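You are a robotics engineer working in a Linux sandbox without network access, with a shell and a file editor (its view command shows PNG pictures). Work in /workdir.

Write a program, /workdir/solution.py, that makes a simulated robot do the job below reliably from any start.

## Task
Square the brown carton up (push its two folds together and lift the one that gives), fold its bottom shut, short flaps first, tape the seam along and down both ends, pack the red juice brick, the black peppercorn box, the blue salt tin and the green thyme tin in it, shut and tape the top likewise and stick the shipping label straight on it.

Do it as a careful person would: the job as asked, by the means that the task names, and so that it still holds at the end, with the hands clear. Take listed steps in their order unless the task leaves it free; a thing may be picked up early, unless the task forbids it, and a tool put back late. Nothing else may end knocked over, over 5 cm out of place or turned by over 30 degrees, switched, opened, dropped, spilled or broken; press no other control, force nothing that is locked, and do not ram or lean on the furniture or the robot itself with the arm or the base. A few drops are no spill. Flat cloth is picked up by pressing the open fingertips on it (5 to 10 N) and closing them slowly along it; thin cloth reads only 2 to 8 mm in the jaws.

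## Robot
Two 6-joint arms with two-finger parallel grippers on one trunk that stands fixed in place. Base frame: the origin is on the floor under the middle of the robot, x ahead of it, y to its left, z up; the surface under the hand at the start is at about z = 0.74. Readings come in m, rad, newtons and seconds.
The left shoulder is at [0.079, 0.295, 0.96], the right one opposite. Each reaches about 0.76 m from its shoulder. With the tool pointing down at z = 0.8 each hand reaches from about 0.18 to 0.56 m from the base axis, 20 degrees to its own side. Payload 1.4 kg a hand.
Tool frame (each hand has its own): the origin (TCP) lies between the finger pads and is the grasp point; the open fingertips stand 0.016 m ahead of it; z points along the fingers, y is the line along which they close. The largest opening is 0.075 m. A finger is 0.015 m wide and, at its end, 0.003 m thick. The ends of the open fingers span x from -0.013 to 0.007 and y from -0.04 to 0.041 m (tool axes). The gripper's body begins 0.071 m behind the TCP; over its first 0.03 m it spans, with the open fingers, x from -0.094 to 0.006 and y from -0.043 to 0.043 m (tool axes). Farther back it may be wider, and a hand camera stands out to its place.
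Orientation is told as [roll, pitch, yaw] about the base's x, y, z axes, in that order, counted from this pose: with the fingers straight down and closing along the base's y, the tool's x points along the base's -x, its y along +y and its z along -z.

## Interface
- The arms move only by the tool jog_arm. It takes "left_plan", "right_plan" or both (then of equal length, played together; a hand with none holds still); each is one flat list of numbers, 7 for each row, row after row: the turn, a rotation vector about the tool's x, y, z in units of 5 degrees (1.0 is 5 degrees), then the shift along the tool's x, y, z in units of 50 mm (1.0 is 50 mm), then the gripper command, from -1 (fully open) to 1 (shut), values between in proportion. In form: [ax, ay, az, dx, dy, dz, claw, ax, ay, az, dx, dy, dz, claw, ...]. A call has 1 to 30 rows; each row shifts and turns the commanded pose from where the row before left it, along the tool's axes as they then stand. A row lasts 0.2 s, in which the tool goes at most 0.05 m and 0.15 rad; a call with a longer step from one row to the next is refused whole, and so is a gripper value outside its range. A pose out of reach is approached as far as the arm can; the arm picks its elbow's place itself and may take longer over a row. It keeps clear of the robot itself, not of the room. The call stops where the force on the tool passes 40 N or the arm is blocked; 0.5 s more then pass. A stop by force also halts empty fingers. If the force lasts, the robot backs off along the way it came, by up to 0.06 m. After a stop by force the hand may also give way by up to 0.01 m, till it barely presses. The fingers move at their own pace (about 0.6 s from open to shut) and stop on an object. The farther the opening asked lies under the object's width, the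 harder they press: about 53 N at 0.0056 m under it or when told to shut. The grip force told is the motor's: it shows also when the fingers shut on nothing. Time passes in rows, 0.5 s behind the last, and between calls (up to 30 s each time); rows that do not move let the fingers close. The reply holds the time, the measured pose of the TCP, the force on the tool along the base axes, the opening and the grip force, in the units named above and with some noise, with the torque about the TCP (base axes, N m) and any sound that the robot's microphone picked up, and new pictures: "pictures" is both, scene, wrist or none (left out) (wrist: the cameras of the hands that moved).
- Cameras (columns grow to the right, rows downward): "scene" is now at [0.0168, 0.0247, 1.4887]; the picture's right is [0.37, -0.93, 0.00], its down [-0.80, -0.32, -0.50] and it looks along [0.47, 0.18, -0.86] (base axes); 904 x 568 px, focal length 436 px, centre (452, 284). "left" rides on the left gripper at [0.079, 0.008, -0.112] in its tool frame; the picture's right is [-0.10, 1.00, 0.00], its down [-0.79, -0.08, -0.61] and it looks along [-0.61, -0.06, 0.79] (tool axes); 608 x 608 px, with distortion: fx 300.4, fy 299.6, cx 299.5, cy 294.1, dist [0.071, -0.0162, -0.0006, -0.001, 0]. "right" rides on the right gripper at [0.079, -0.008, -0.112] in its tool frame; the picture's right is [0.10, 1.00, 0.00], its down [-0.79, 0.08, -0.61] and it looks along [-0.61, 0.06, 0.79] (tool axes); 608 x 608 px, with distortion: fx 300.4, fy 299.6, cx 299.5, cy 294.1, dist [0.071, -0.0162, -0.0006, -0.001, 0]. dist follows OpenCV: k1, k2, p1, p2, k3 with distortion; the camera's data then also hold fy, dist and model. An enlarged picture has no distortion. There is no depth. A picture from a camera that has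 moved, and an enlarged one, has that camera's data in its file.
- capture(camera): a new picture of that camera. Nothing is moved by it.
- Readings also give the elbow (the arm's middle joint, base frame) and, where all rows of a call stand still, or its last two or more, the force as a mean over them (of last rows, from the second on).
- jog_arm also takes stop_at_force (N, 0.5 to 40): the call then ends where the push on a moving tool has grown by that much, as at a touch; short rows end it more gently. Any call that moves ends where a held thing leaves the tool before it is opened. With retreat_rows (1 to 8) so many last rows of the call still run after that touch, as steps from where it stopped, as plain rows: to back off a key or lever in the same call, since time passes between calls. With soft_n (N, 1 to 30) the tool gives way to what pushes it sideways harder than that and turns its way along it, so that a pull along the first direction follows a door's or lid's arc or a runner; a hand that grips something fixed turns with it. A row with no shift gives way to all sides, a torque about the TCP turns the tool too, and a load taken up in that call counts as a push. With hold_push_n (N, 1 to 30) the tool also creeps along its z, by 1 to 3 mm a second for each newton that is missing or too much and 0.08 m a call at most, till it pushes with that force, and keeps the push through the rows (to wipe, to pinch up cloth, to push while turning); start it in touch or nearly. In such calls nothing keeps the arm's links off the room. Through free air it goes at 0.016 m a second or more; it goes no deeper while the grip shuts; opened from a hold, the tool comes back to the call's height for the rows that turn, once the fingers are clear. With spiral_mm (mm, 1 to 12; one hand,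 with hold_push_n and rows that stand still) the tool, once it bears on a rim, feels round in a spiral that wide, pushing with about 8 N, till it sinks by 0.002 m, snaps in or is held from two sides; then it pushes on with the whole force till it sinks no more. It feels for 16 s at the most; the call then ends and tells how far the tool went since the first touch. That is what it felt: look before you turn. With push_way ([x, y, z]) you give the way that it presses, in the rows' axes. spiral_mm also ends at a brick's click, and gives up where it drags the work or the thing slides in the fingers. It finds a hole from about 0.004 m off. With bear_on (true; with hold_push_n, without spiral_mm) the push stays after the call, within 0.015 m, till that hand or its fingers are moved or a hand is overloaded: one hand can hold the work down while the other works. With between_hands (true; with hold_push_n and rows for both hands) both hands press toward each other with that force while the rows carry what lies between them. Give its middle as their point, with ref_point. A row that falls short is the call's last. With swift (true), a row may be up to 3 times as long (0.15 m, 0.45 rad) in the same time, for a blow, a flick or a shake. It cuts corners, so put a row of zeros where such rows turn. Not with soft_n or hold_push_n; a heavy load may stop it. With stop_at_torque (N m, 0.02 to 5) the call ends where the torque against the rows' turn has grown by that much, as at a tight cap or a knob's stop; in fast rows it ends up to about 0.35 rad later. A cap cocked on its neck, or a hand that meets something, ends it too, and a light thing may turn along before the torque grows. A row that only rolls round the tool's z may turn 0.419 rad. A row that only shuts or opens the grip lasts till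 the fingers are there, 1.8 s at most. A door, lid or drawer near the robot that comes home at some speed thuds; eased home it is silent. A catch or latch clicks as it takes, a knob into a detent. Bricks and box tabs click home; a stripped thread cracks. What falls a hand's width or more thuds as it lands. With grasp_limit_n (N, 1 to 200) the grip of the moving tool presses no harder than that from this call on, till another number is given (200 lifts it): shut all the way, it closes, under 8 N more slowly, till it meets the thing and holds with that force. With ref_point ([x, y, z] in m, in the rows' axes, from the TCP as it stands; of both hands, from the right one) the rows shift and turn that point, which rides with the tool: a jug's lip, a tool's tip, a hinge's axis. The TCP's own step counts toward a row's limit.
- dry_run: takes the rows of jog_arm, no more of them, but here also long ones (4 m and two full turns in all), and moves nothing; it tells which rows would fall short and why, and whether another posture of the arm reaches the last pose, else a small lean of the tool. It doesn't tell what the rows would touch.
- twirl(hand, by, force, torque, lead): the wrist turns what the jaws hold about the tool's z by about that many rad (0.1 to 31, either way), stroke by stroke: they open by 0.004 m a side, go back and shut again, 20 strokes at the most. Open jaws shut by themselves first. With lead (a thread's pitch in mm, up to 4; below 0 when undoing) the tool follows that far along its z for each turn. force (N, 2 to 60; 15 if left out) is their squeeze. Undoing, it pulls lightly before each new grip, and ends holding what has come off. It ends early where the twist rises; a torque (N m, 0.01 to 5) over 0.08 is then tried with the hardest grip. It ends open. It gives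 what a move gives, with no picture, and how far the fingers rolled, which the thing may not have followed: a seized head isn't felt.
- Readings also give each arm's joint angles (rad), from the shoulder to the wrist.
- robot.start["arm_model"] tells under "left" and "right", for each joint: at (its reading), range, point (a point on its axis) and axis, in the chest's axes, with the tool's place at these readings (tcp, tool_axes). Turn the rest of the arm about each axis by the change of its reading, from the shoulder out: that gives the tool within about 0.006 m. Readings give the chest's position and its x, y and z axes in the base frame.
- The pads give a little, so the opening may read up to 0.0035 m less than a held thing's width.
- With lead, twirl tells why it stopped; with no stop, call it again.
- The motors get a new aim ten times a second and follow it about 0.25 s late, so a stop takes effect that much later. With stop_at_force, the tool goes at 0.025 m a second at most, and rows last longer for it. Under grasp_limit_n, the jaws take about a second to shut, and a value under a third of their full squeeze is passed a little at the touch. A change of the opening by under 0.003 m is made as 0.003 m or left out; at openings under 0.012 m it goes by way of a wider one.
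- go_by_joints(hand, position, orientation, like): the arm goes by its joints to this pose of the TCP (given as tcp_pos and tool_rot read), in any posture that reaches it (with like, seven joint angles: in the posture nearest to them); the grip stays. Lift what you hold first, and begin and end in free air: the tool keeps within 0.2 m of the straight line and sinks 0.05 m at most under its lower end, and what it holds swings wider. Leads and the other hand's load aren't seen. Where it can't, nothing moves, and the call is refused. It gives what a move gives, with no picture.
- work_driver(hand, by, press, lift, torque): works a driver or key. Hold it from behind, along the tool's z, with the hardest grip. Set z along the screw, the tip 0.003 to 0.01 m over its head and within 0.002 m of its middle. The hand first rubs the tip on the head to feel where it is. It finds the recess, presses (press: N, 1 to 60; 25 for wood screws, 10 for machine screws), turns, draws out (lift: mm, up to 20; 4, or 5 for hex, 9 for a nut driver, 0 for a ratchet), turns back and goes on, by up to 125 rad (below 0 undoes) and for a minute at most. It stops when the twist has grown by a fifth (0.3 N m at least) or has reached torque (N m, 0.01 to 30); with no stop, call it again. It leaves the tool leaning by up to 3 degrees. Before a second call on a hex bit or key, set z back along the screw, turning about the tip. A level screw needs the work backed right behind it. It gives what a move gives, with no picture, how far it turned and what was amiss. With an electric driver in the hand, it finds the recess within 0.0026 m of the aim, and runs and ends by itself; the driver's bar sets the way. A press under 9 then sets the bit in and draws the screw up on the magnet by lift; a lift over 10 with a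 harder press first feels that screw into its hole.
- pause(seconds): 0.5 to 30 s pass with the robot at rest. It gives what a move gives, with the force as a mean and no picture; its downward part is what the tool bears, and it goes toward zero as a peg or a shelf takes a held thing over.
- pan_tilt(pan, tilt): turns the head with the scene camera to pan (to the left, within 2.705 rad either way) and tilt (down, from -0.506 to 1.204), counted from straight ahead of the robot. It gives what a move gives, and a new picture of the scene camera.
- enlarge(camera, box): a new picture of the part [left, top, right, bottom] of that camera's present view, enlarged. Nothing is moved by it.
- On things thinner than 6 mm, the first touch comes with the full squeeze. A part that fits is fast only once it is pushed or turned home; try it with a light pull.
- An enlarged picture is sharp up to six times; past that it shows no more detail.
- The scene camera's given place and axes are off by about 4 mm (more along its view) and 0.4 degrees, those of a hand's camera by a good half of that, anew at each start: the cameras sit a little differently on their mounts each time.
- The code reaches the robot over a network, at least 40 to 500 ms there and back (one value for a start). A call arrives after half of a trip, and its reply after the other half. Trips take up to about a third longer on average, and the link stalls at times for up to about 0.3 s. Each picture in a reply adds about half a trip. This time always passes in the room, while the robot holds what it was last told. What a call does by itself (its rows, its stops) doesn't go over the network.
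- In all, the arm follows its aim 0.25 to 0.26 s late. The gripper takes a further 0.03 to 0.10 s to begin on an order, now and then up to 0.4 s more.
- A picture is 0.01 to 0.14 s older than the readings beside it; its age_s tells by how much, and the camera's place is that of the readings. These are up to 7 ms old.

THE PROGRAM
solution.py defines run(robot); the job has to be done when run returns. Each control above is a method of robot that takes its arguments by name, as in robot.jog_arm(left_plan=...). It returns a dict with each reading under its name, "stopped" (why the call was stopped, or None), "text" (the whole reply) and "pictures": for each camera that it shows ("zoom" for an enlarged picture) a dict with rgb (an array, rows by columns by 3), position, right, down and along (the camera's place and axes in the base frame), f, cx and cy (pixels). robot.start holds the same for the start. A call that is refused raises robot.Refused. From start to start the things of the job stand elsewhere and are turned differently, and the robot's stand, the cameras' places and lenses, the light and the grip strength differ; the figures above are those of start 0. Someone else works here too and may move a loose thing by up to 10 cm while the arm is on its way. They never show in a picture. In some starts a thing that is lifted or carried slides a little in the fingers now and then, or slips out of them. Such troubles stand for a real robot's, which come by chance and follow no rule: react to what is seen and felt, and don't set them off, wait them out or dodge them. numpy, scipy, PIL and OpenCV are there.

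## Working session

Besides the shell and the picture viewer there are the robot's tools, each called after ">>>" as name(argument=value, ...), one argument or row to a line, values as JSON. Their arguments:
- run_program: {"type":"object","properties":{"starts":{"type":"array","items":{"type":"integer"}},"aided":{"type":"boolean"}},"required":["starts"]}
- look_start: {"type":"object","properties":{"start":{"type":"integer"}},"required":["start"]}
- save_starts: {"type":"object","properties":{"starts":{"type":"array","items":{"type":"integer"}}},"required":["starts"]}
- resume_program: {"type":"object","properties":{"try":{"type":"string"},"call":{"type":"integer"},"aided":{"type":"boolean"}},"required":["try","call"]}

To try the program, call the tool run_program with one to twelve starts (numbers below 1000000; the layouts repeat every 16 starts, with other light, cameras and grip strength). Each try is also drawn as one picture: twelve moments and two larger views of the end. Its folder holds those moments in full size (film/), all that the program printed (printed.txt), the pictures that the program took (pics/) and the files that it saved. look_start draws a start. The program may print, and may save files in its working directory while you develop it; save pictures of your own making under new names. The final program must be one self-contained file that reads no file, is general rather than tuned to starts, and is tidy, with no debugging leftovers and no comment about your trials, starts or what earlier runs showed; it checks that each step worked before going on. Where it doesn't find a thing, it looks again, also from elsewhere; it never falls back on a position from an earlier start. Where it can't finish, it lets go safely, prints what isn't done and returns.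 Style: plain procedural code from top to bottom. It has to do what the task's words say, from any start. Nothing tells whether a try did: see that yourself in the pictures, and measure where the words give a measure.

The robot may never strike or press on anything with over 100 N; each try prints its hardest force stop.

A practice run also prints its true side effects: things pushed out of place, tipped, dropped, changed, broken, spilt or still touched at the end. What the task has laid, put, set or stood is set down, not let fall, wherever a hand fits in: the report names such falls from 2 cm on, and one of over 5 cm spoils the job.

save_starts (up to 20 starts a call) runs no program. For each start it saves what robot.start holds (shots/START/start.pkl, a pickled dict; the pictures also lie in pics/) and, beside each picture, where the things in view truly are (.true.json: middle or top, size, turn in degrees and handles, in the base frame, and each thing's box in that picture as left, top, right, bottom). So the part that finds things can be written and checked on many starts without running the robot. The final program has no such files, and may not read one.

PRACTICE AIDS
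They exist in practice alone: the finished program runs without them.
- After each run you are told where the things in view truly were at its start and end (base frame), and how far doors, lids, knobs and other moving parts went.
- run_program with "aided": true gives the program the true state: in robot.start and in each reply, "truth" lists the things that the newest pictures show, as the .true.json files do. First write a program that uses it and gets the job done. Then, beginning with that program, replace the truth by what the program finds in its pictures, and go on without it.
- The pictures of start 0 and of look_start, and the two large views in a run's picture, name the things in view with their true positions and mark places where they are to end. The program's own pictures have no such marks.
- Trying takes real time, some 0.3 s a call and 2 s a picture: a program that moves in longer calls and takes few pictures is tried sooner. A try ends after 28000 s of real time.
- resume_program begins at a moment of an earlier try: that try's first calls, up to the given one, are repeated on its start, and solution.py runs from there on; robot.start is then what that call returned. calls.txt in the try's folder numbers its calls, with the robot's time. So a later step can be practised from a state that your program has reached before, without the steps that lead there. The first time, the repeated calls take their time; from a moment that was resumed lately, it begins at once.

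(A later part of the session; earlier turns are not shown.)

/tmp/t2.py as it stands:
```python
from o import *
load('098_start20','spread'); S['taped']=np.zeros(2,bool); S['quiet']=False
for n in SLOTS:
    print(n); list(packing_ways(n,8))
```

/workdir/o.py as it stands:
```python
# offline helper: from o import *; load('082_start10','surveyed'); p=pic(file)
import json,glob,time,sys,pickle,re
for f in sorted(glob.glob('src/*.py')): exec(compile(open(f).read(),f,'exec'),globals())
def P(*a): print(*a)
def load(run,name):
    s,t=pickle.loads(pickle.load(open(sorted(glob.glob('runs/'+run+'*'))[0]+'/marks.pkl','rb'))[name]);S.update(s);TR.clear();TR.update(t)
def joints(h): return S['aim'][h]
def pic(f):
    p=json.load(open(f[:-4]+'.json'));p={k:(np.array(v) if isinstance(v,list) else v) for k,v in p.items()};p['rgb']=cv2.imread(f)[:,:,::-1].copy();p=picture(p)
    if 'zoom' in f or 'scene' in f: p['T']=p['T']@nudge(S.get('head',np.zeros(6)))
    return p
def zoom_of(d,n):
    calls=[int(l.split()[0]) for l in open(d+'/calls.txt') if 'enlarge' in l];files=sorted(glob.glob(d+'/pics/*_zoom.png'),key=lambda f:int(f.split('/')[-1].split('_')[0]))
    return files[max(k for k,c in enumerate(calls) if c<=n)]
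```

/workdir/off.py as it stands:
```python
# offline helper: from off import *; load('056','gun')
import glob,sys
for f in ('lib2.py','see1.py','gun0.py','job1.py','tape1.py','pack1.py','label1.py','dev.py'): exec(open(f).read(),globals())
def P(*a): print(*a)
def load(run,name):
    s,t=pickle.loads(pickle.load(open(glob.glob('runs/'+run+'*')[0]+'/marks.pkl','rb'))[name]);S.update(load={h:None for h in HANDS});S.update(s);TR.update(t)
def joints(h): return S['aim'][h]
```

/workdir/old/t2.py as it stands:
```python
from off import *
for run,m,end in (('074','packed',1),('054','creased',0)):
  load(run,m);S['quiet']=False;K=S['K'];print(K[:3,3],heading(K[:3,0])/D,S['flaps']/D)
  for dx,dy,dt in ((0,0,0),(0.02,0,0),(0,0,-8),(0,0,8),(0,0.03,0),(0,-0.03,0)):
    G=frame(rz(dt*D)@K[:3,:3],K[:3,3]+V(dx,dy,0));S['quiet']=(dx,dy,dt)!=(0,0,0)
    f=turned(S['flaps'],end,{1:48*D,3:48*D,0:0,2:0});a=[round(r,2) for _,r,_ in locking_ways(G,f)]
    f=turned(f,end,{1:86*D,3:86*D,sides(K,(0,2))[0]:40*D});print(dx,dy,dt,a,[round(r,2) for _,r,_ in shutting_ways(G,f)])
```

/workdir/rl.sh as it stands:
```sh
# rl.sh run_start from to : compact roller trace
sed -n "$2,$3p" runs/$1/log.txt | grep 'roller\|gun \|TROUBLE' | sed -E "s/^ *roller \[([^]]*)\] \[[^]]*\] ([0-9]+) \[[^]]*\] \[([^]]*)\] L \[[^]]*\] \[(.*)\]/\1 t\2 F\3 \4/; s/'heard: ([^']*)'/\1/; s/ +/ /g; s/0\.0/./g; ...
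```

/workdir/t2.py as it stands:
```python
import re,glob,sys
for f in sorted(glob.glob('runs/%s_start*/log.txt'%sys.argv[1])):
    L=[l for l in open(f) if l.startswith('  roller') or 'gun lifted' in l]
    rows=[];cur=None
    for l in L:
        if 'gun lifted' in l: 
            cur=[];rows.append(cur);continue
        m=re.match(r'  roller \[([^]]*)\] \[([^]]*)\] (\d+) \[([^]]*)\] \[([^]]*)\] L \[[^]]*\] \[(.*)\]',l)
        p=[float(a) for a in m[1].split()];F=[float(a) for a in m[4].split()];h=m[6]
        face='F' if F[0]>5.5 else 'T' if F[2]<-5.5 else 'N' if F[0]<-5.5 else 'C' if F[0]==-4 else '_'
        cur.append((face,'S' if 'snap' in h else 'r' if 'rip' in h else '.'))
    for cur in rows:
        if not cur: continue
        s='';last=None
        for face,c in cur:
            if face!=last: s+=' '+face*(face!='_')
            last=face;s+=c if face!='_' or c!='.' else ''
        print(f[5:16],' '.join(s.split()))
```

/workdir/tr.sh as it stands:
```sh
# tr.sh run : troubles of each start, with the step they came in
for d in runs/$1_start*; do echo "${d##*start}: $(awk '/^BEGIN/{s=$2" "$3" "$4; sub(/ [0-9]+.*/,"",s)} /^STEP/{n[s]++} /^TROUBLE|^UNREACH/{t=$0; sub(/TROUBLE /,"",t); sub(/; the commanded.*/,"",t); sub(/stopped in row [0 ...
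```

>>> run_program(
  starts=[80,81,83,84,85,86,87,91,92,93,94,95],
  aided=true,
)

```text
start 80: the program ran to its end; ended at 1096 s after 669 calls; force stops 0; side effects: none; picture: runs/107_start80/film.png
truly, at the start (base frame, m): brown carton middle [0.449, -0.025, 0.742], turned -124.0 degrees; red juice brick middle [0.367, 0.168, 0.758], turned -97.0 degrees; brown carton inside top [0.41, 0.001, 0.818], turned -124.0 degrees; black peppercorn box middle [0.488, 0.368, 0.755], turned 29.0 degrees; blue salt tin middle [0.378, 0.344, 0.76], turned 135.0 degrees; green thyme tin middle [0.45, 0.18, 0.759], turned -50.0 degrees; shipping label middle [0.592, 0.208, 0.815], turned -95.0 degrees; brown carton back bottom flap middle [0.289, -0.098, 0.751], turned to 0.0 degrees (shut 90.0, open 0.0); brown carton right bottom flap middle [0.276, -0.125, 0.744], turned to -0.0 degrees (shut 90.0, open 0.0); brown carton front bottom flap middle [0.373, 0.026, 0.742], turned to 0.0 degrees (shut 90.0, open 0.0); brown carton left bottom flap middle [0.394, 0.049, 0.748], turned to 0.0 degrees (shut 90.0, open 0.0); brown carton back wall middle [0.365, -0.149, 0.751], turned to 178.0 degrees (shut 90.0, open 0.0); brown carton left wall middle [0.466, 0.0, 0.748], turned to 2.0 degrees (shut 90.0, open 0.0); brown carton back top flap middle [0.441, -0.2, 0.751], turned to 0.0 degrees (shut 90.0, open 0.0); brown carton front top flap middle [0.525, -0.076, 0.742], turned to 0.0 degrees (shut 90.0, open 0.0); brown carton left top flap middle [0.538, -0.049, 0.748], turned to 0.0 degrees (shut 90.0, open 0.0)
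truly, at the end (base frame, m): brown carton middle [0.398, -0.076, 0.849], turned -89.0 degrees; red juice brick middle [0.3, 0.261, 0.758], turned -49.0 degrees; black peppercorn box middle [0.484, 0.334, 0.755], turned 5.0 degrees; blue salt tin middle [0.378, 0.344, 0.76], turned 135.0 degrees; green thyme tin middle [0.482, 0.269, 0.759], turned -35.0 degrees; shipping label middle [0.592, 0.208, 0.815], turned -95.0 degrees; red tape gun middle [0.253, -0.478, 0.769], turned 17.0 degrees; brown carton left top flap middle [0.309, -0.001, 0.955], turned to 0.1 degrees (shut 90.0, open 0.0); brown carton front top flap middle [0.307, -0.075, 0.848], turned to 4.4 degrees (shut 90.0, open 0.0); brown carton left wall middle [0.396, 0.001, 0.955], turned to 90.1 degrees (shut 90.0, open 0.0); purple shallot pot middle [0.3, -0.57, 0.76], turned 90.0 degrees; brown carton back top flap middle [0.306, 0.091, 0.849], turned to -23.7 degrees (shut 90.0, open 0.0); blue thyme pot middle [0.375, -0.57, 0.76], turned 90.0 degrees
truly, parts that move: brown carton back bottom flap turns from 90 (shut) to 0 (open) degrees: 0 at the start, -87.8 to 90.3 on the way, 90 at the end; brown carton right bottom flap turns from 90 (shut) to 0 (open) degrees: -0 at the start, -0.3 to 99 on the way, 89.9 at the end; brown carton front bottom flap turns from 90 (shut) to 0 (open) degrees: 0 at the start, -1.9 to 90.3 on the way, 90.2 at the end; brown carton left bottom flap turns from 90 (shut) to 0 (open) degrees: 0 at the start, -0.5 to 100.6 on the way, 89.9 at the end; brown carton back wall turns from 90 (shut) to 0 (open) degrees: 178 at the start, 45 to 178 on the way, 89.9 at the end; brown carton left wall turns from 90 (shut) to 0 (open) degrees: 2 at the start, 2 to 135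 on the way, 90.1 at the end; brown carton back top flap turns from 90 (shut) to 0 (open) degrees: 0 at the start, -47.1 to 2 on the way, -23.7 at the end; brown carton front top flap turns from 90 (shut) to 0 (open) degrees: 0 at the start, -0.3 to 4.9 on the way, 4.4 at the end
Stopped, as the flap is not in the hand. Not done: turning the carton over, packing, folding the top, taping the top, sticking the label on, putting the gun back.

start 81: the program ran to its end; ended at 1468 s after 908 calls; force stops 0; side effects: none; picture: runs/107_start81/film.png
truly, at the start (base frame, m): brown carton middle [0.413, 0.04, 0.742], turned -105.0 degrees; red juice brick middle [0.348, 0.387, 0.758], turned 56.0 degrees; brown carton inside top [0.368, 0.053, 0.818], turned -105.0 degrees; black peppercorn box middle [0.453, 0.229, 0.755], turned -18.0 degrees; blue salt tin middle [0.536, 0.399, 0.76], turned -25.0 degrees; green thyme tin middle [0.343, 0.261, 0.759], turned 39.0 degrees; shipping label middle [0.557, 0.246, 0.815], turned -96.0 degrees; brown carton back bottom flap middle [0.286, -0.081, 0.751], turned to 0.0 degrees (shut 90.0, open 0.0); brown carton front bottom flap middle [0.325, 0.064, 0.742], turned to 0.0 degrees (shut 90.0, open 0.0); brown carton left bottom flap middle [0.337, 0.092, 0.748], turned to 0.0 degrees (shut 90.0, open 0.0); brown carton back wall middle [0.375, -0.104, 0.751], turned to 178.0 degrees (shut 90.0, open 0.0); brown carton left wall middle [0.421, 0.07, 0.748], turned to 2.0 degrees (shut 90.0, open 0.0); brown carton back top flap middle [0.463, -0.128, 0.751], turned to 0.0 degrees (shut 90.0, open 0.0); brown carton front top flap middle [0.502, 0.017, 0.742], turned to 0.0 degrees (shut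 90.0, open 0.0); brown carton left top flap middle [0.506, 0.047, 0.748], turned to 0.0 degrees (shut 90.0, open 0.0); label feeder middle [0.583, 0.244, 0.777], turned -96.0 degrees
truly, at the end (base frame, m): brown carton middle [0.481, 0.03, 0.795], turned -37.0 degrees; green thyme tin middle [0.436, -0.071, 0.765], turned 10.0 degrees; shipping label middle [0.461, -0.017, 0.85], turned -127.0 degrees; red tape gun middle [0.413, -0.331, 0.769], turned 11.0 degrees; purple shallot pot middle [0.3, -0.52, 0.76], turned 90.0 degrees; blue thyme pot middle [0.375, -0.52, 0.76], turned 90.0 degrees
truly, parts that move: brown carton back bottom flap turns from 90 (shut) to 0 (open) degrees: 0 at the start, -87.6 to 90.3 on the way, 90 at the end; brown carton front bottom flap turns from 90 (shut) to 0 (open) degrees: 0 at the start, -1.9 to 90.3 on the way, 90 at the end; brown carton left bottom flap turns from 90 (shut) to 0 (open) degrees: 0 at the start, -0.3 to 99 on the way, 89.7 at the end; brown carton back wall turns from 90 (shut) to 0 (open) degrees: 178 at the start, 45 to 178 on the way, 90 at the end; brown carton left wall turns from 90 (shut) to 0 (open) degrees: 2 at the start, 2 to 135 on the way, 90 at the end; brown carton back top flap turns from 90 (shut) to 0 (open) degrees: 0 at the start, -2.4 to 90.3 on the way, 90.2 at the end; brown carton front top flap turns from 90 (shut) to 0 (open) degrees: 0 at the start, -91.4 to 90.3 on the way, 90.2 at the end; brown carton left top flap turns from 90 (shut) to 0 (open) degrees: 0 at the start, -107.7 to 98.5 on the way, 89.9 at the end

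start 83: the program ran to its end; ended at 1472 s after 914 calls; force stops 0; side effects: none; picture: runs/107_start83/film.png
truly, at the start (base frame, m): brown carton middle [0.394, -0.03, 0.742], turned 7.0 degrees; red juice brick middle [0.422, 0.218, 0.758], turned 29.0 degrees; brown carton inside top [0.399, -0.077, 0.818], turned 7.0 degrees; black peppercorn box middle [0.312, 0.229, 0.755], turned -145.0 degrees; blue salt tin middle [0.491, 0.33, 0.76], turned -139.0 degrees; green thyme tin middle [0.337, 0.319, 0.759], turned -91.0 degrees; shipping label middle [0.535, 0.189, 0.815], turned -89.0 degrees; brown carton left wall middle [0.364, -0.034, 0.748], turned to 2.0 degrees (shut 90.0, open 0.0); brown carton left bottom flap middle [0.374, -0.121, 0.748], turned to 0.0 degrees (shut 90.0, open 0.0); brown carton left top flap middle [0.354, 0.053, 0.748], turned to 0.0 degrees (shut 90.0, open 0.0); brown carton front bottom flap middle [0.404, -0.121, 0.742], turned to 0.0 degrees (shut 90.0, open 0.0); brown carton front top flap middle [0.383, 0.06, 0.742], turned to 0.0 degrees (shut 90.0, open 0.0); label feeder middle [0.561, 0.189, 0.777], turned -89.0 degrees; brown carton back top flap middle [0.532, 0.078, 0.751], turned to 0.0 degrees (shut 90.0, open 0.0); brown carton back wall middle [0.543, -0.013, 0.751], turned to 178.0 degrees (shut 90.0, open 0.0); red tape gun middle [0.455, -0.279, 0.769], turned 5.0 degrees
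truly, at the end (base frame, m): brown carton middle [0.49, 0.047, 0.795], turned -31.0 degrees; black peppercorn box middle [0.393, -0.026, 0.762], turned 149.0 degrees; green thyme tin middle [0.471, -0.067, 0.766], turned -120.0 degrees; shipping label middle [0.481, -0.002, 0.85], turned -120.0 degrees; red tape gun middle [0.455, -0.278, 0.769], turned 6.0 degrees; purple shallot pot middle [0.3, -0.57, 0.76], turned 90.0 degrees
truly, parts that move: brown carton left wall turns from 90 (shut) to 0 (open) degrees: 2 at the start, 2 to 135 on the way, 87.4 at the end; brown carton left bottom flap turns from 90 (shut) to 0 (open) degrees: 0 at the start, 0 to 99.6 on the way, 89.7 at the end; brown carton left top flap turns from 90 (shut) to 0 (open) degrees: 0 at the start, -106.6 to 107 on the way, 89.9 at the end; brown carton front bottom flap turns from 90 (shut) to 0 (open) degrees: 0 at the start, -2.4 to 90.3 on the way, 90 at the end; brown carton front top flap turns from 90 (shut) to 0 (open) degrees: 0 at the start, -96.6 to 90.3 on the way, 90.2 at the end; brown carton back top flap turns from 90 (shut) to 0 (open) degrees: 0 at the start, -4 to 90.3 on the way, 90.2 at the end; brown carton back wall turns from 90 (shut) to 0 (open) degrees: 178 at the start, 45 to 178 on the way, 92.6 at the end; brown carton back bottom flap turns from 90 (shut) to 0 (open) degrees: 0 at the start, -87.2 to 90.3 on the way, 90 at the end

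start 84: the program ran to its end; ended at 1427 s after 939 calls; force stops 0; side effects: none; picture: runs/107_start84/film.png
truly, at the start (base frame, m): brown carton middle [0.459, 0.059, 0.742], turned -111.0 degrees; red juice brick middle [0.337, 0.388, 0.758], turned 155.0 degrees; brown carton inside top [0.415, 0.075, 0.818], turned -111.0 degrees; black peppercorn box middle [0.408, 0.307, 0.755], turned 179.0 degrees; blue salt tin middle [0.515, 0.23, 0.76], turned -92.0 degrees; green thyme tin middle [0.543, 0.374, 0.759], turned 81.0 degrees; shipping label middle [0.619, 0.225, 0.815], turned -108.0 degrees; brown carton back bottom flap middle [0.32, -0.049, 0.751], turned to 0.0 degrees (shut 90.0, open 0.0); brown carton back wall middle [0.406, -0.081, 0.751], turned to 178.0 degrees (shut 90.0, open 0.0); brown carton front bottom flap middle [0.374, 0.091, 0.742], turned to 0.0 degrees (shut 90.0, open 0.0); brown carton left bottom flap middle [0.389, 0.118, 0.748], turned to 0.0 degrees (shut 90.0, open 0.0); brown carton left wall middle [0.47, 0.087, 0.748], turned to 2.0 degrees (shut 90.0, open 0.0); brown carton back top flap middle [0.491, -0.114, 0.751], turned to 0.0 degrees (shut 90.0, open 0.0); brown carton front top flap middle [0.545, 0.026, 0.742], turned to 0.0 degrees (shut 90.0, open 0.0); brown carton left top flap middle [0.552, 0.055, 0.748], turned to 0.0 degrees (shut 90.0, open 0.0); label feeder middle [0.644, 0.217, 0.777], turned -108.0 degrees
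truly, at the end (base frame, m): brown carton middle [0.454, 0.031, 0.795], turned -20.0 degrees; green thyme tin middle [0.458, -0.081, 0.766], turned 62.0 degrees; shipping label middle [0.455, -0.02, 0.85], turned -108.0 degrees; purple shallot pot middle [0.35, -0.52, 0.76], turned 90.0 degrees; blue thyme pot middle [0.425, -0.52, 0.76], turned 90.0 degrees; brown carton back top flap middle [0.421, -0.079, 0.848], turned to 90.1 degrees (shut 90.0, open 0.0); red tape gun middle [0.478, -0.294, 0.769], turned 14.0 degrees; brown carton back wall middle [0.409, -0.115, 0.795], turned to 92.6 degrees (shut 90.0, open 0.0); green chives pot middle [0.35, -0.595, 0.76], turned 90.0 degrees
truly, parts that move: brown carton back bottom flap turns from 90 (shut) to 0 (open) degrees: 0 at the start, -87.6 to 90.3 on the way, 90 at the end; brown carton back wall turns from 90 (shut) to 0 (open) degrees: 178 at the start, 45 to 178 on the way, 92.6 at the end; brown carton front bottom flap turns from 90 (shut) to 0 (open) degrees: 0 at the start, -1.9 to 90.3 on the way, 90 at the end; brown carton left bottom flap turns from 90 (shut) to 0 (open) degrees: 0 at the start, 0 to 105.4 on the way, 89.7 at the end; brown carton left wall turns from 90 (shut) to 0 (open) degrees: 2 at the start, 2 to 135 on the way, 87.4 at the end; brown carton back top flap turns from 90 (shut) to 0 (open) degrees: 0 at the start, -2.3 to 90.3 on the way, 90.1 at the end; brown carton front top flap turns from 90 (shut) to 0 (open) degrees: 0 at the start, -91 to 90.3 on the way, 90.1 at the end; brown carton left top flap turns from 90 (shut) to 0 (open) degrees: 0 at the start, -105.7 to 102.3 on the way, 89.8 at the end

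start 85: the program ran to its end; ended at 1701 s after 988 calls; force stops 0; side effects: none; picture: runs/107_start85/film.png
truly, at the start (base frame, m): brown carton middle [0.355, 0.0, 0.742], turned -90.0 degrees; red juice brick middle [0.269, 0.156, 0.758], turned -179.0 degrees; brown carton inside top [0.308, 0.0, 0.818], turned -90.0 degrees; black peppercorn box middle [0.411, 0.278, 0.755], turned 103.0 degrees; blue salt tin middle [0.408, 0.142, 0.76], turned 12.0 degrees; green thyme tin middle [0.258, 0.366, 0.759], turned -17.0 degrees; shipping label middle [0.5, 0.2, 0.815], turned -90.0 degrees; brown carton left bottom flap middle [0.268, 0.03, 0.748], turned to 0.0 degrees (shut 90.0, open 0.0); brown carton front bottom flap middle [0.264, 0.0, 0.742], turned to 0.0 degrees (shut 90.0, open 0.0); brown carton left wall middle [0.355, 0.03, 0.748], turned to 2.0 degrees (shut 90.0, open 0.0); brown carton back bottom flap middle [0.264, -0.15, 0.751], turned to 0.0 degrees (shut 90.0, open 0.0); brown carton back wall middle [0.355, -0.15, 0.751], turned to 178.0 degrees (shut 90.0, open 0.0); brown carton left top flap middle [0.442, 0.03, 0.748], turned to 0.0 degrees (shut 90.0, open 0.0); brown carton front top flap middle [0.446, 0.0, 0.742], turned to 0.0 degrees (shut 90.0, open 0.0); label feeder middle [0.526, 0.2, 0.777], turned -90.0 degrees; brown carton back top flap middle [0.446, -0.15, 0.751], turned to 0.0 degrees (shut 90.0, open 0.0)
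truly, at the end (base frame, m): brown carton middle [0.405, -0.09, 0.795], turned 154.0 degrees; green thyme tin middle [0.445, -0.059, 0.765], turned -117.0 degrees; shipping label middle [0.46, 0.0, 0.85], turned -116.0 degrees; red tape gun middle [0.403, -0.38, 0.769], turned 10.0 degrees; blue thyme pot middle [0.325, -0.57, 0.76], turned 90.0 degrees; purple shallot pot middle [0.25, -0.57, 0.76], turned 90.0 degrees
truly, parts that move: brown carton left bottom flap turns from 90 (shut) to 0 (open) degrees: 0 at the start, 0 to 100.9 on the way, 89.7 at the end; brown carton front bottom flap turns from 90 (shut) to 0 (open) degrees: 0 at the start, -0.8 to 90.3 on the way, 90 at the end; brown carton left wall turns from 90 (shut) to 0 (open) degrees: 2 at the start, 2 to 135 on the way, 87.4 at the end; brown carton back bottom flap turns from 90 (shut) to 0 (open) degrees: 0 at the start, -87.3 to 90.3 on the way, 90 at the end; brown carton back wall turns from 90 (shut) to 0 (open) degrees: 178 at the start, 45 to 178 on the way, 92.6 at the end; brown carton left top flap turns from 90 (shut) to 0 (open) degrees: 0 at the start, -5.3 to 91.4 on the way, 89.9 at the end; brown carton front top flap turns from 90 (shut) to 0 (open) degrees: 0 at the start, -0.9 to 90.3 on the way, 90.2 at the end; brown carton back top flap turns from 90 (shut) to 0 (open) degrees: 0 at the start, -93.4 to 90.3 on the way, 90.2 at the end

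start 86: the program ran to its end; ended at 1475 s after 916 calls; force stops 0; side effects: none; picture: runs/107_start86/film.png
truly, at the start (base frame, m): brown carton middle [0.505, 0.1, 0.742], turned -90.0 degrees; red juice brick middle [0.398, 0.269, 0.758], turned 2.0 degrees; brown carton inside top [0.458, 0.1, 0.818], turned -90.0 degrees; black peppercorn box middle [0.41, 0.37, 0.755], turned 0.0 degrees; blue salt tin middle [0.594, 0.443, 0.76], turned -133.0 degrees; green thyme tin middle [0.488, 0.39, 0.759], turned -179.0 degrees; shipping label middle [0.65, 0.3, 0.815], turned -90.0 degrees; brown carton back bottom flap middle [0.414, -0.05, 0.751], turned to 0.0 degrees (shut 90.0, open 0.0); brown carton front bottom flap middle [0.414, 0.1, 0.742], turned to 0.0 degrees (shut 90.0, open 0.0); brown carton right bottom flap middle [0.418, -0.08, 0.744], turned to -0.0 degrees (shut 90.0, open 0.0); brown carton left bottom flap middle [0.418, 0.13, 0.748], turned to 0.0 degrees (shut 90.0, open 0.0); brown carton back wall middle [0.505, -0.05, 0.751], turned to 178.0 degrees (shut 90.0, open 0.0); brown carton left wall middle [0.505, 0.13, 0.748], turned to 2.0 degrees (shut 90.0, open 0.0); brown carton back top flap middle [0.596, -0.05, 0.751], turned to 0.0 degrees (shut 90.0, open 0.0); brown carton left top flap middle [0.592, 0.13, 0.748], turned to 0.0 degrees (shut 90.0, open 0.0); label feeder middle [0.676, 0.3, 0.777], turned -90.0 degrees
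truly, at the end (base frame, m): black peppercorn box middle [0.382, 0.016, 0.762], turned -30.0 degrees; green thyme tin middle [0.445, -0.017, 0.765], turned 151.0 degrees; shipping label middle [0.463, 0.039, 0.85], turned -120.0 degrees; purple shallot pot middle [0.4, -0.47, 0.76], turned 90.0 degrees; blue thyme pot middle [0.475, -0.47, 0.76], turned 90.0 degrees; green chives pot middle [0.4, -0.545, 0.76], turned 90.0 degrees
truly, parts that move: brown carton back bottom flap turns from 90 (shut) to 0 (open) degrees: 0 at the start, -87.3 to 90.3 on the way, 90 at the end; brown carton front bottom flap turns from 90 (shut) to 0 (open) degrees: 0 at the start, -1.5 to 90.3 on the way, 90 at the end; brown carton right bottom flap turns from 90 (shut) to 0 (open) degrees: -0 at the start, -0 to 102 on the way, 89.7 at the end; brown carton left bottom flap turns from 90 (shut) to 0 (open) degrees: 0 at the start, -0.5 to 108.2 on the way, 89.7 at the end; brown carton back wall turns from 90 (shut) to 0 (open) degrees: 178 at the start, 45 to 178 on the way, 91.6 at the end; brown carton left wall turns from 90 (shut) to 0 (open) degrees: 2 at the start, 2 to 135 on the way, 88.4 at the end; brown carton back top flap turns from 90 (shut) to 0 (open) degrees: 0 at the start, -2.4 to 90.3 on the way, 90.2 at the end; brown carton left top flap turns from 90 (shut) to 0 (open) degrees: 0 at the start, -110.7 to 111.3 on the way, 89.9 at the end

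start 87: the program ran to its end; ended at 1609 s after 973 calls; force stops 1, the hardest at 42 N; side effects: none; picture: runs/107_start87/film.png
truly, at the start (base frame, m): brown carton middle [0.391, -0.005, 0.742], turned -87.0 degrees; red juice brick middle [0.307, 0.318, 0.758], turned 68.0 degrees; brown carton inside top [0.344, -0.008, 0.818], turned -87.0 degrees; black peppercorn box middle [0.524, 0.302, 0.755], turned 74.0 degrees; blue salt tin middle [0.318, 0.199, 0.76], turned 167.0 degrees; green thyme tin middle [0.189, 0.181, 0.759], turned -144.0 degrees; shipping label middle [0.549, 0.15, 0.815], turned -92.0 degrees; brown carton front bottom flap middle [0.3, -0.01, 0.742], turned to 0.0 degrees (shut 90.0, open 0.0); brown carton left bottom flap middle [0.302, 0.02, 0.748], turned to 0.0 degrees (shut 90.0, open 0.0); brown carton back bottom flap middle [0.307, -0.16, 0.751], turned to 0.0 degrees (shut 90.0, open 0.0); brown carton left wall middle [0.39, 0.025, 0.748], turned to 2.0 degrees (shut 90.0, open 0.0); brown carton back wall middle [0.398, -0.155, 0.751], turned to 178.0 degrees (shut 90.0, open 0.0); brown carton left top flap middle [0.477, 0.029, 0.748], turned to 0.0 degrees (shut 90.0, open 0.0); brown carton front top flap middle [0.482, -0.001, 0.742], turned to 0.0 degrees (shut 90.0, open 0.0); label feeder middle [0.575, 0.149, 0.777], turned -92.0 degrees; brown carton back top flap middle [0.489, -0.151, 0.751], turned to 0.0 degrees (shut 90.0, open 0.0)
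truly, at the end (base frame, m): brown carton middle [0.47, 0.037, 0.795], turned -31.0 degrees; green thyme tin middle [0.441, -0.07, 0.765], turned 84.0 degrees; shipping label middle [0.461, -0.012, 0.85], turned -120.0 degrees; red tape gun middle [0.384, -0.366, 0.769], turned 25.0 degrees; blue thyme pot middle [0.325, -0.57, 0.76], turned 90.0 degrees; purple shallot pot middle [0.25, -0.57, 0.76], turned 90.0 degrees; black vinegar pot middle [0.4, -0.57, 0.76], turned 90.0 degrees
truly, parts that move: brown carton front bottom flap turns from 90 (shut) to 0 (open) degrees: 0 at the start, -2.2 to 90.3 on the way, 90 at the end; brown carton left bottom flap turns from 90 (shut) to 0 (open) degrees: 0 at the start, -0.4 to 102.2 on the way, 89.7 at the end; brown carton back bottom flap turns from 90 (shut) to 0 (open) degrees: 0 at the start, -88.9 to 90.3 on the way, 90 at the end; brown carton left wall turns from 90 (shut) to 0 (open) degrees: 2 at the start, 2 to 135 on the way, 87.4 at the end; brown carton back wall turns from 90 (shut) to 0 (open) degrees: 178 at the start, 45 to 178 on the way, 92.6 at the end; brown carton left top flap turns from 90 (shut) to 0 (open) degrees: 0 at the start, -114.6 to 109.3 on the way, 89.9 at the end; brown carton front top flap turns from 90 (shut) to 0 (open) degrees: 0 at the start, -94.9 to 90.3 on the way, 90.2 at the end; brown carton back top flap turns from 90 (shut) to 0 (open) degrees: 0 at the start, -2 to 90.3 on the way, 90.2 at the end

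start 91: the program ran to its end; ended at 1626 s after 949 calls; force stops 0; side effects: none; picture: runs/107_start91/film.png
truly, at the start (base frame, m): brown carton middle [0.405, 0.05, 0.742], turned -90.0 degrees; red juice brick middle [0.497, 0.362, 0.758], turned -11.0 degrees; brown carton inside top [0.358, 0.05, 0.818], turned -90.0 degrees; black peppercorn box middle [0.27, 0.383, 0.755], turned 103.0 degrees; blue salt tin middle [0.415, 0.213, 0.76], turned -22.0 degrees; green thyme tin middle [0.334, 0.237, 0.759], turned -35.0 degrees; shipping label middle [0.55, 0.25, 0.815], turned -90.0 degrees; brown carton back bottom flap middle [0.314, -0.1, 0.751], turned to 0.0 degrees (shut 90.0, open 0.0); brown carton front bottom flap middle [0.314, 0.05, 0.742], turned to 0.0 degrees (shut 90.0, open 0.0); brown carton left bottom flap middle [0.318, 0.08, 0.748], turned to 0.0 degrees (shut 90.0, open 0.0); brown carton back wall middle [0.405, -0.1, 0.751], turned to 178.0 degrees (shut 90.0, open 0.0); brown carton left wall middle [0.405, 0.08, 0.748], turned to 2.0 degrees (shut 90.0, open 0.0); brown carton back top flap middle [0.496, -0.1, 0.751], turned to 0.0 degrees (shut 90.0, open 0.0); brown carton front top flap middle [0.496, 0.05, 0.742], turned to 0.0 degrees (shut 90.0, open 0.0); brown carton left top flap middle [0.492, 0.08, 0.748], turned to 0.0 degrees (shut 90.0, open 0.0); label feeder middle [0.576, 0.25, 0.777], turned -90.0 degrees
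truly, at the end (base frame, m): brown carton middle [0.482, 0.071, 0.795], turned -25.0 degrees; red juice brick middle [0.41, 0.054, 0.765], turned -22.0 degrees; black peppercorn box middle [0.443, -0.044, 0.761], turned 152.0 degrees; blue salt tin middle [0.479, 0.019, 0.766], turned 57.0 degrees; green thyme tin middle [0.388, -0.009, 0.766], turned -56.0 degrees; shipping label middle [0.477, 0.02, 0.85], turned -115.0 degrees; purple shallot pot middle [0.3, -0.52, 0.76], turned 90.0 degrees; red tape gun middle [0.449, -0.331, 0.769], turned 10.0 degrees; blue thyme pot middle [0.375, -0.52, 0.76], turned 90.0 degrees; black vinegar pot middle [0.45, -0.52, 0.76], turned 90.0 degrees
truly, parts that move: brown carton back bottom flap turns from 90 (shut) to 0 (open) degrees: 0 at the start, -87.8 to 90.3 on the way, 90 at the end; brown carton front bottom flap turns from 90 (shut) to 0 (open) degrees: 0 at the start, -3 to 90.3 on the way, 90 at the end; brown carton left bottom flap turns from 90 (shut) to 0 (open) degrees: 0 at the start, -0.2 to 104.8 on the way, 89.7 at the end; brown carton back wall turns from 90 (shut) to 0 (open) degrees: 178 at the start, 45 to 178 on the way, 90.2 at the end; brown carton left wall turns from 90 (shut) to 0 (open) degrees: 2 at the start, 2 to 135 on the way, 89.8 at the end; brown carton back top flap turns from 90 (shut) to 0 (open) degrees: 0 at the start, -1.8 to 90.3 on the way, 90.2 at the end; brown carton front top flap turns from 90 (shut) to 0 (open) degrees: 0 at the start, -96.1 to 90.3 on the way, 90.2 at the end; brown carton left top flap turns from 90 (shut) to 0 (open) degrees: 0 at the start, -112.4 to 108.4 on the way, 89.9 at the end

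start 92: the program ran to its end; ended at 1591 s after 916 calls; force stops 0; side effects: none; picture: runs/107_start92/film.png
truly, at the start (base frame, m): brown carton middle [0.452, 0.05, 0.742], turned -108.0 degrees; red juice brick middle [0.296, 0.224, 0.758], turned -56.0 degrees; brown carton inside top [0.408, 0.065, 0.818], turned -108.0 degrees; black peppercorn box middle [0.304, 0.352, 0.755], turned -86.0 degrees; blue salt tin middle [0.446, 0.219, 0.76], turned 30.0 degrees; green thyme tin middle [0.404, 0.384, 0.759], turned -115.0 degrees; shipping label middle [0.531, 0.364, 0.815], turned -115.0 degrees; brown carton back bottom flap middle [0.318, -0.063, 0.751], turned to 0.0 degrees (shut 90.0, open 0.0); brown carton front bottom flap middle [0.366, 0.079, 0.742], turned to 0.0 degrees (shut 90.0, open 0.0); brown carton left bottom flap middle [0.379, 0.106, 0.748], turned to 0.0 degrees (shut 90.0, open 0.0); brown carton back wall middle [0.405, -0.092, 0.751], turned to 178.0 degrees (shut 90.0, open 0.0); label feeder middle [0.554, 0.353, 0.777], turned -115.0 degrees; brown carton left wall middle [0.462, 0.079, 0.748], turned to 2.0 degrees (shut 90.0, open 0.0); brown carton back top flap middle [0.492, -0.121, 0.751], turned to 0.0 degrees (shut 90.0, open 0.0); brown carton front top flap middle [0.539, 0.021, 0.742], turned to 0.0 degrees (shut 90.0, open 0.0); brown carton left top flap middle [0.545, 0.051, 0.748], turned to 0.0 degrees (shut 90.0, open 0.0)
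truly, at the end (base frame, m): brown carton middle [0.47, 0.065, 0.795], turned -28.0 degrees; green thyme tin middle [0.442, -0.043, 0.765], turned -131.0 degrees; shipping label middle [0.455, 0.022, 0.85], turned -118.0 degrees; purple shallot pot middle [0.3, -0.52, 0.76], turned 90.0 degrees; red tape gun middle [0.425, -0.302, 0.769], turned 12.0 degrees; blue thyme pot middle [0.375, -0.52, 0.76], turned 90.0 degrees; black vinegar pot middle [0.45, -0.52, 0.76], turned 90.0 degrees; green chives pot middle [0.3, -0.595, 0.76], turned 90.0 degrees; red juice pot middle [0.375, -0.595, 0.76], turned 90.0 degrees
truly, parts that move: brown carton back bottom flap turns from 90 (shut) to 0 (open) degrees: 0 at the start, -86.9 to 90.3 on the way, 90 at the end; brown carton front bottom flap turns from 90 (shut) to 0 (open) degrees: 0 at the start, -2.2 to 90.3 on the way, 90 at the end; brown carton left bottom flap turns from 90 (shut) to 0 (open) degrees: 0 at the start, -0.1 to 100.1 on the way, 89.7 at the end; brown carton back wall turns from 90 (shut) to 0 (open) degrees: 178 at the start, 45 to 178 on the way, 92.2 at the end; brown carton left wall turns from 90 (shut) to 0 (open) degrees: 2 at the start, 2 to 135 on the way, 87.8 at the end; brown carton back top flap turns from 90 (shut) to 0 (open) degrees: 0 at the start, -1.5 to 90.3 on the way, 90.2 at the end; brown carton front top flap turns from 90 (shut) to 0 (open) degrees: 0 at the start, -92.1 to 90.3 on the way, 90.3 at the end; brown carton left top flap turns from 90 (shut) to 0 (open) degrees: 0 at the start, -107.9 to 105.9 on the way, 90 at the end

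start 93: the program ran to its end; ended at 1474 s after 970 calls; force stops 0; side effects: none; picture: runs/107_start93/film.png
truly, at the start (base frame, m): brown carton middle [0.393, -0.04, 0.742], turned -73.0 degrees; red juice brick middle [0.337, 0.263, 0.758], turned -95.0 degrees; brown carton inside top [0.348, -0.054, 0.818], turned -73.0 degrees; black peppercorn box middle [0.447, 0.246, 0.755], turned -175.0 degrees; blue salt tin middle [0.377, 0.166, 0.76], turned 11.0 degrees; green thyme tin middle [0.439, 0.327, 0.759], turned -46.0 degrees; shipping label middle [0.55, 0.195, 0.815], turned -100.0 degrees; brown carton left bottom flap middle [0.301, -0.036, 0.748], turned to 0.0 degrees (shut 90.0, open 0.0); brown carton front bottom flap middle [0.306, -0.066, 0.742], turned to 0.0 degrees (shut 90.0, open 0.0); brown carton left wall middle [0.385, -0.012, 0.748], turned to 2.0 degrees (shut 90.0, open 0.0); brown carton back bottom flap middle [0.348, -0.21, 0.751], turned to 0.0 degrees (shut 90.0, open 0.0); brown carton back wall middle [0.436, -0.184, 0.751], turned to 178.0 degrees (shut 90.0, open 0.0); brown carton left top flap middle [0.469, 0.013, 0.748], turned to 0.0 degrees (shut 90.0, open 0.0); brown carton front top flap middle [0.481, -0.015, 0.742], turned to 0.0 degrees (shut 90.0, open 0.0); brown carton back top flap middle [0.524, -0.158, 0.751], turned to 0.0 degrees (shut 90.0, open 0.0); label feeder middle [0.576, 0.19, 0.777], turned -100.0 degrees
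truly, at the end (base frame, m): brown carton middle [0.466, 0.027, 0.795], turned -22.0 degrees; green thyme tin middle [0.461, -0.088, 0.766], turned -66.0 degrees; shipping label middle [0.461, -0.023, 0.85], turned -110.0 degrees; red tape gun middle [0.412, -0.396, 0.769], turned 15.0 degrees; brown carton back top flap middle [0.423, -0.081, 0.848], turned to 90.2 degrees (shut 90.0, open 0.0); purple shallot pot middle [0.3, -0.57, 0.76], turned 90.0 degrees; blue thyme pot middle [0.375, -0.57, 0.76], turned 90.0 degrees; brown carton back wall middle [0.408, -0.116, 0.795], turned to 90.2 degrees (shut 90.0, open 0.0)
truly, parts that move: brown carton left bottom flap turns from 90 (shut) to 0 (open) degrees: 0 at the start, -0.9 to 102.2 on the way, 89.7 at the end; brown carton front bottom flap turns from 90 (shut) to 0 (open) degrees: 0 at the start, -5.8 to 90.3 on the way, 90 at the end; brown carton left wall turns from 90 (shut) to 0 (open) degrees: 2 at the start, 2 to 135 on the way, 89.8 at the end; brown carton back bottom flap turns from 90 (shut) to 0 (open) degrees: 0 at the start, -95 to 90.3 on the way, 90 at the end; brown carton back wall turns from 90 (shut) to 0 (open) degrees: 178 at the start, 45 to 178 on the way, 90.2 at the end; brown carton left top flap turns from 90 (shut) to 0 (open) degrees: 0 at the start, -111.1 to 104.9 on the way, 89.9 at the end; brown carton front top flap turns from 90 (shut) to 0 (open) degrees: 0 at the start, -92.3 to 90.3 on the way, 90.2 at the end; brown carton back top flap turns from 90 (shut) to 0 (open) degrees: 0 at the start, -5.9 to 90.3 on the way, 90.2 at the end

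start 94: the program ran to its end; ended at 1565 s after 957 calls; force stops 1, the hardest at 40 N; side effects: none; picture: runs/107_start94/film.png
truly, at the start (base frame, m): brown carton middle [0.507, 0.003, 0.742], turned -91.0 degrees; red juice brick middle [0.378, 0.316, 0.758], turned 0.0 degrees; brown carton inside top [0.46, 0.004, 0.818], turned -91.0 degrees; black peppercorn box middle [0.57, 0.316, 0.755], turned -2.0 degrees; blue salt tin middle [0.445, 0.172, 0.76], turned -84.0 degrees; green thyme tin middle [0.563, 0.22, 0.759], turned -60.0 degrees; shipping label middle [0.651, 0.18, 0.815], turned -87.0 degrees; brown carton back bottom flap middle [0.414, -0.145, 0.751], turned to 0.0 degrees (shut 90.0, open 0.0); brown carton front bottom flap middle [0.416, 0.005, 0.742], turned to 0.0 degrees (shut 90.0, open 0.0); brown carton left bottom flap middle [0.42, 0.035, 0.748], turned to 0.0 degrees (shut 90.0, open 0.0); brown carton back wall middle [0.506, -0.146, 0.751], turned to 178.0 degrees (shut 90.0, open 0.0); brown carton left wall middle [0.508, 0.034, 0.748], turned to 2.0 degrees (shut 90.0, open 0.0); brown carton back top flap middle [0.597, -0.147, 0.751], turned to 0.0 degrees (shut 90.0, open 0.0); brown carton left top flap middle [0.595, 0.033, 0.748], turned to 0.0 degrees (shut 90.0, open 0.0); brown carton front top flap middle [0.599, 0.002, 0.742], turned to 0.0 degrees (shut 90.0, open 0.0); label feeder middle [0.677, 0.182, 0.777], turned -87.0 degrees
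truly, at the end (base frame, m): brown carton middle [0.398, -0.078, 0.795], turned 148.0 degrees; green thyme tin middle [0.451, -0.02, 0.765], turned -100.0 degrees; shipping label middle [0.465, 0.006, 0.85], turned -122.0 degrees; purple shallot pot middle [0.4, -0.57, 0.76], turned 90.0 degrees
truly, parts that move: brown carton back bottom flap turns from 90 (shut) to 0 (open) degrees: 0 at the start, -87.5 to 90.3 on the way, 90 at the end; brown carton front bottom flap turns from 90 (shut) to 0 (open) degrees: 0 at the start, -4.6 to 90.3 on the way, 90 at the end; brown carton left bottom flap turns from 90 (shut) to 0 (open) degrees: 0 at the start, -0.2 to 90 on the way, 89.7 at the end; brown carton back wall turns from 90 (shut) to 0 (open) degrees: 178 at the start, 45 to 178 on the way, 90.9 at the end; brown carton left wall turns from 90 (shut) to 0 (open) degrees: 2 at the start, 2 to 135 on the way, 89.1 at the end; brown carton back top flap turns from 90 (shut) to 0 (open) degrees: 0 at the start, -95.7 to 90.3 on the way, 90.2 at the end; brown carton left top flap turns from 90 (shut) to 0 (open) degrees: 0 at the start, -2.7 to 97.4 on the way, 89.9 at the end; brown carton front top flap turns from 90 (shut) to 0 (open) degrees: 0 at the start, 0 to 90.3 on the way, 90.2 at the end

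start 95: the program ran to its end; ended at 1447 s after 890 calls; force stops 0; side effects: none; picture: runs/107_start95/film.png
truly, at the start (base frame, m): brown carton middle [0.521, 0.04, 0.742], turned -93.0 degrees; red juice brick middle [0.347, 0.281, 0.758], turned 82.0 degrees; brown carton inside top [0.474, 0.043, 0.818], turned -93.0 degrees; black peppercorn box middle [0.457, 0.31, 0.755], turned 103.0 degrees; blue salt tin middle [0.431, 0.206, 0.76], turned -78.0 degrees; green thyme tin middle [0.441, 0.4, 0.759], turned 178.0 degrees; shipping label middle [0.578, 0.312, 0.815], turned -73.0 degrees; brown carton back bottom flap middle [0.421, -0.104, 0.751], turned to 0.0 degrees (shut 90.0, open 0.0); brown carton front bottom flap middle [0.43, 0.045, 0.742], turned to 0.0 degrees (shut 90.0, open 0.0); brown carton left bottom flap middle [0.435, 0.075, 0.748], turned to 0.0 degrees (shut 90.0, open 0.0); brown carton right bottom flap middle [0.424, -0.135, 0.744], turned to -0.0 degrees (shut 90.0, open 0.0); brown carton back wall middle [0.513, -0.109, 0.751], turned to 178.0 degrees (shut 90.0, open 0.0); brown carton left wall middle [0.522, 0.07, 0.748], turned to 2.0 degrees (shut 90.0, open 0.0); label feeder middle [0.602, 0.32, 0.777], turned -73.0 degrees; red tape gun middle [0.481, -0.286, 0.769], turned 12.0 degrees; brown carton left top flap middle [0.61, 0.066, 0.748], turned to 0.0 degrees (shut 90.0, open 0.0)
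truly, at the end (base frame, m): brown carton middle [0.409, -0.096, 0.795], turned 150.0 degrees; green thyme tin middle [0.44, -0.063, 0.764], turned 150.0 degrees; shipping label middle [0.469, -0.01, 0.85], turned -120.0 degrees; purple shallot pot middle [0.35, -0.52, 0.76], turned 90.0 degrees; blue thyme pot middle [0.425, -0.52, 0.76], turned 90.0 degrees; red tape gun middle [0.478, -0.29, 0.769], turned 13.0 degrees; green chives pot middle [0.35, -0.595, 0.76], turned 90.0 degrees
truly, parts that move: brown carton back bottom flap turns from 90 (shut) to 0 (open) degrees: 0 at the start, -87.1 to 90.3 on the way, 90 at the end; brown carton front bottom flap turns from 90 (shut) to 0 (open) degrees: 0 at the start, -2.6 to 90.3 on the way, 90 at the end; brown carton left bottom flap turns from 90 (shut) to 0 (open) degrees: 0 at the start, -0.3 to 106.5 on the way, 89.7 at the end; brown carton right bottom flap turns from 90 (shut) to 0 (open) degrees: -0 at the start, -0 to 96.2 on the way, 89.7 at the end; brown carton back wall turns from 90 (shut) to 0 (open) degrees: 178 at the start, 45 to 178 on the way, 92.6 at the end; brown carton left wall turns from 90 (shut) to 0 (open) degrees: 2 at the start, 2 to 135 on the way, 87.4 at the end; brown carton left top flap turns from 90 (shut) to 0 (open) degrees: 0 at the start, -3.9 to 93.4 on the way, 89.9 at the end; brown carton back top flap turns from 90 (shut) to 0 (open) degrees: 0 at the start, -91 to 90.3 on the way, 90.2 at the end
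```

```bash
cd /workdir; sh tr.sh 107 700; python t2.py 107
```

```text
80: [making room] 101:the hand does not get down on the black peppercorn b| [folding the bottom] 588:out of reach| [taping the bottom] 796:the hands cannot reach that| [turning the carton] 1113:the flap is not in the hand| 1137:the flap is not in the hand| 1161:the flap is not in the hand| 1185:the flap is not in the hand| 1194:the flap is not in the hand| 
81: 
83: [packing] 1070:(left hand): the held thing left the tool| 
84: [packing] 1048:the hands cannot reach that| [taping the top] 1397:the tape has torn| 
85: [packing] 965:the red juice brick is not in the hand| 1008:(left hand): the held thing left the tool| 1060:the red juice brick is not where it was| [folding the top] 1373:(left hand): the arm was blocked| 
86: [folding the bottom] 446:(left hand): the arm was blocked| 463:the flap is not in the hand| 
87: [squaring the carton] 318:(left hand): the force on the tool passed its limit | [folding the bottom] 619:(left hand): the arm was blocked| 
91: [packing] 1049:UNREACHABLE left [ 0.1914  1.3045  0.2198  1.3235  0| [taping the top] 1402:the hands cannot reach that| 
92: [packing] 1063:the green thyme tin is not in the hand| [taping the top] 1342:the hands cannot reach that| 
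93: [turning the carton] 944:the flap is not in the hand| 969:the flap is not in the hand| 
94: [taping the bottom] 573:the hands cannot reach that| [folding the top] 1330:(right hand): the force on the tool passed its limit| [taping the top] 1472:the flap is not in the hand| 
95: [packing] 1016:the blue salt tin is not in the hand| 
107_start80 Fr.r..r. Trrr..r.rrr.rrr.r Nrrr C.S
107_start81 Frr...r. Trrr..rrrrrrrrr. Nrrr. C.S
107_start81 Frr..r. Trrr..rrrr.rrrr.r. Nrrr C.S
107_start83 Fr..r.r r T.rr..rrrrrrr.rr. Nrr.r C.S
107_start83 Fr.r... r T.r.r.rrrr.r.rrrr Nrrr C.S
107_start84 Fr...r.. r T..rr.rrrrrrrr.r.. Nrrr C.S
107_start84 FrS TS.
107_start84 Fr.r.. Trr...rrrrrrr..... Nrrr C.S
107_start85 Fr.r..r. Trrr.rrrrr.rrr.r Nrrr C.S
107_start85 Frr..r. Trr..rrrrr.rrrr. Nrrr C.S
107_start86 Fr..r..r r T.rr..rrrrrrrr.r Nrrr C.S
107_start86 Frr..r. Trrr..rrrr.rrrrr. Nrrr C.S
107_start87 Frr...r. Trrr.rrrrrrrrr. Nrrr C.S
107_start87 Frr..r. Trrr..rrrr.r.rr.rr Nrrr C.S
107_start91 Frr...r Trrr..rrrrr.rrrr. Nrrr C.S
107_start91 Fr.r..r. Trrr..rrrrr.rrr.r Nrrr C.S
107_start92 Fr.r..r. Trrr..rr.rrrrrr. Nrrr C.S
107_start92 Frr..r. Trrr..rrrrrrrrr Nrrr C.S
107_start93 Frr...r Trrr.rrrr.rrrr.... Nr N.rr C.S
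107_start93 Frr...r Trrr.r.rrrrrrr. Nr N.rr C.S
107_start94 Fr.r...r r T.rr..rrrrrrrr.. Nrrr C.S
107_start94 Fr.r..r. Trrr..rrrr.rrrrr. Nrrr C.S
107_start95 Fr..r..r Trrr..rrrr.rrrrr. Nrrr C.S
107_start95 Frr..r. Trrrr..rr.rrrrr. Nrrr C.S
```

```bash
cd /workdir; ls runs/107_start81/film | tail -4; python - <<'E'
import cv2,glob,numpy as np
ims=[]
for s in (81,83,84,85,86,87,91,92,93,94,95,80):
    im=cv2.imread('runs/107_start%d/film.png'%s); ims.append(im)
print(ims[0].shape)
E
sh rl.sh 107_start80 1060 1200 | cut -c1-230
```

```text
08_1068s.png
09_1188s.png
10_1363s.png
11_1468s.png
(1000, 1280, 3)
TROUBLE the flap is not in the hand|TROUBLE the flap is not in the hand|TROUBLE the flap is not in the hand|TROUBLE the flap is not in the hand|TROUBLE the flap is not in the hand|
```

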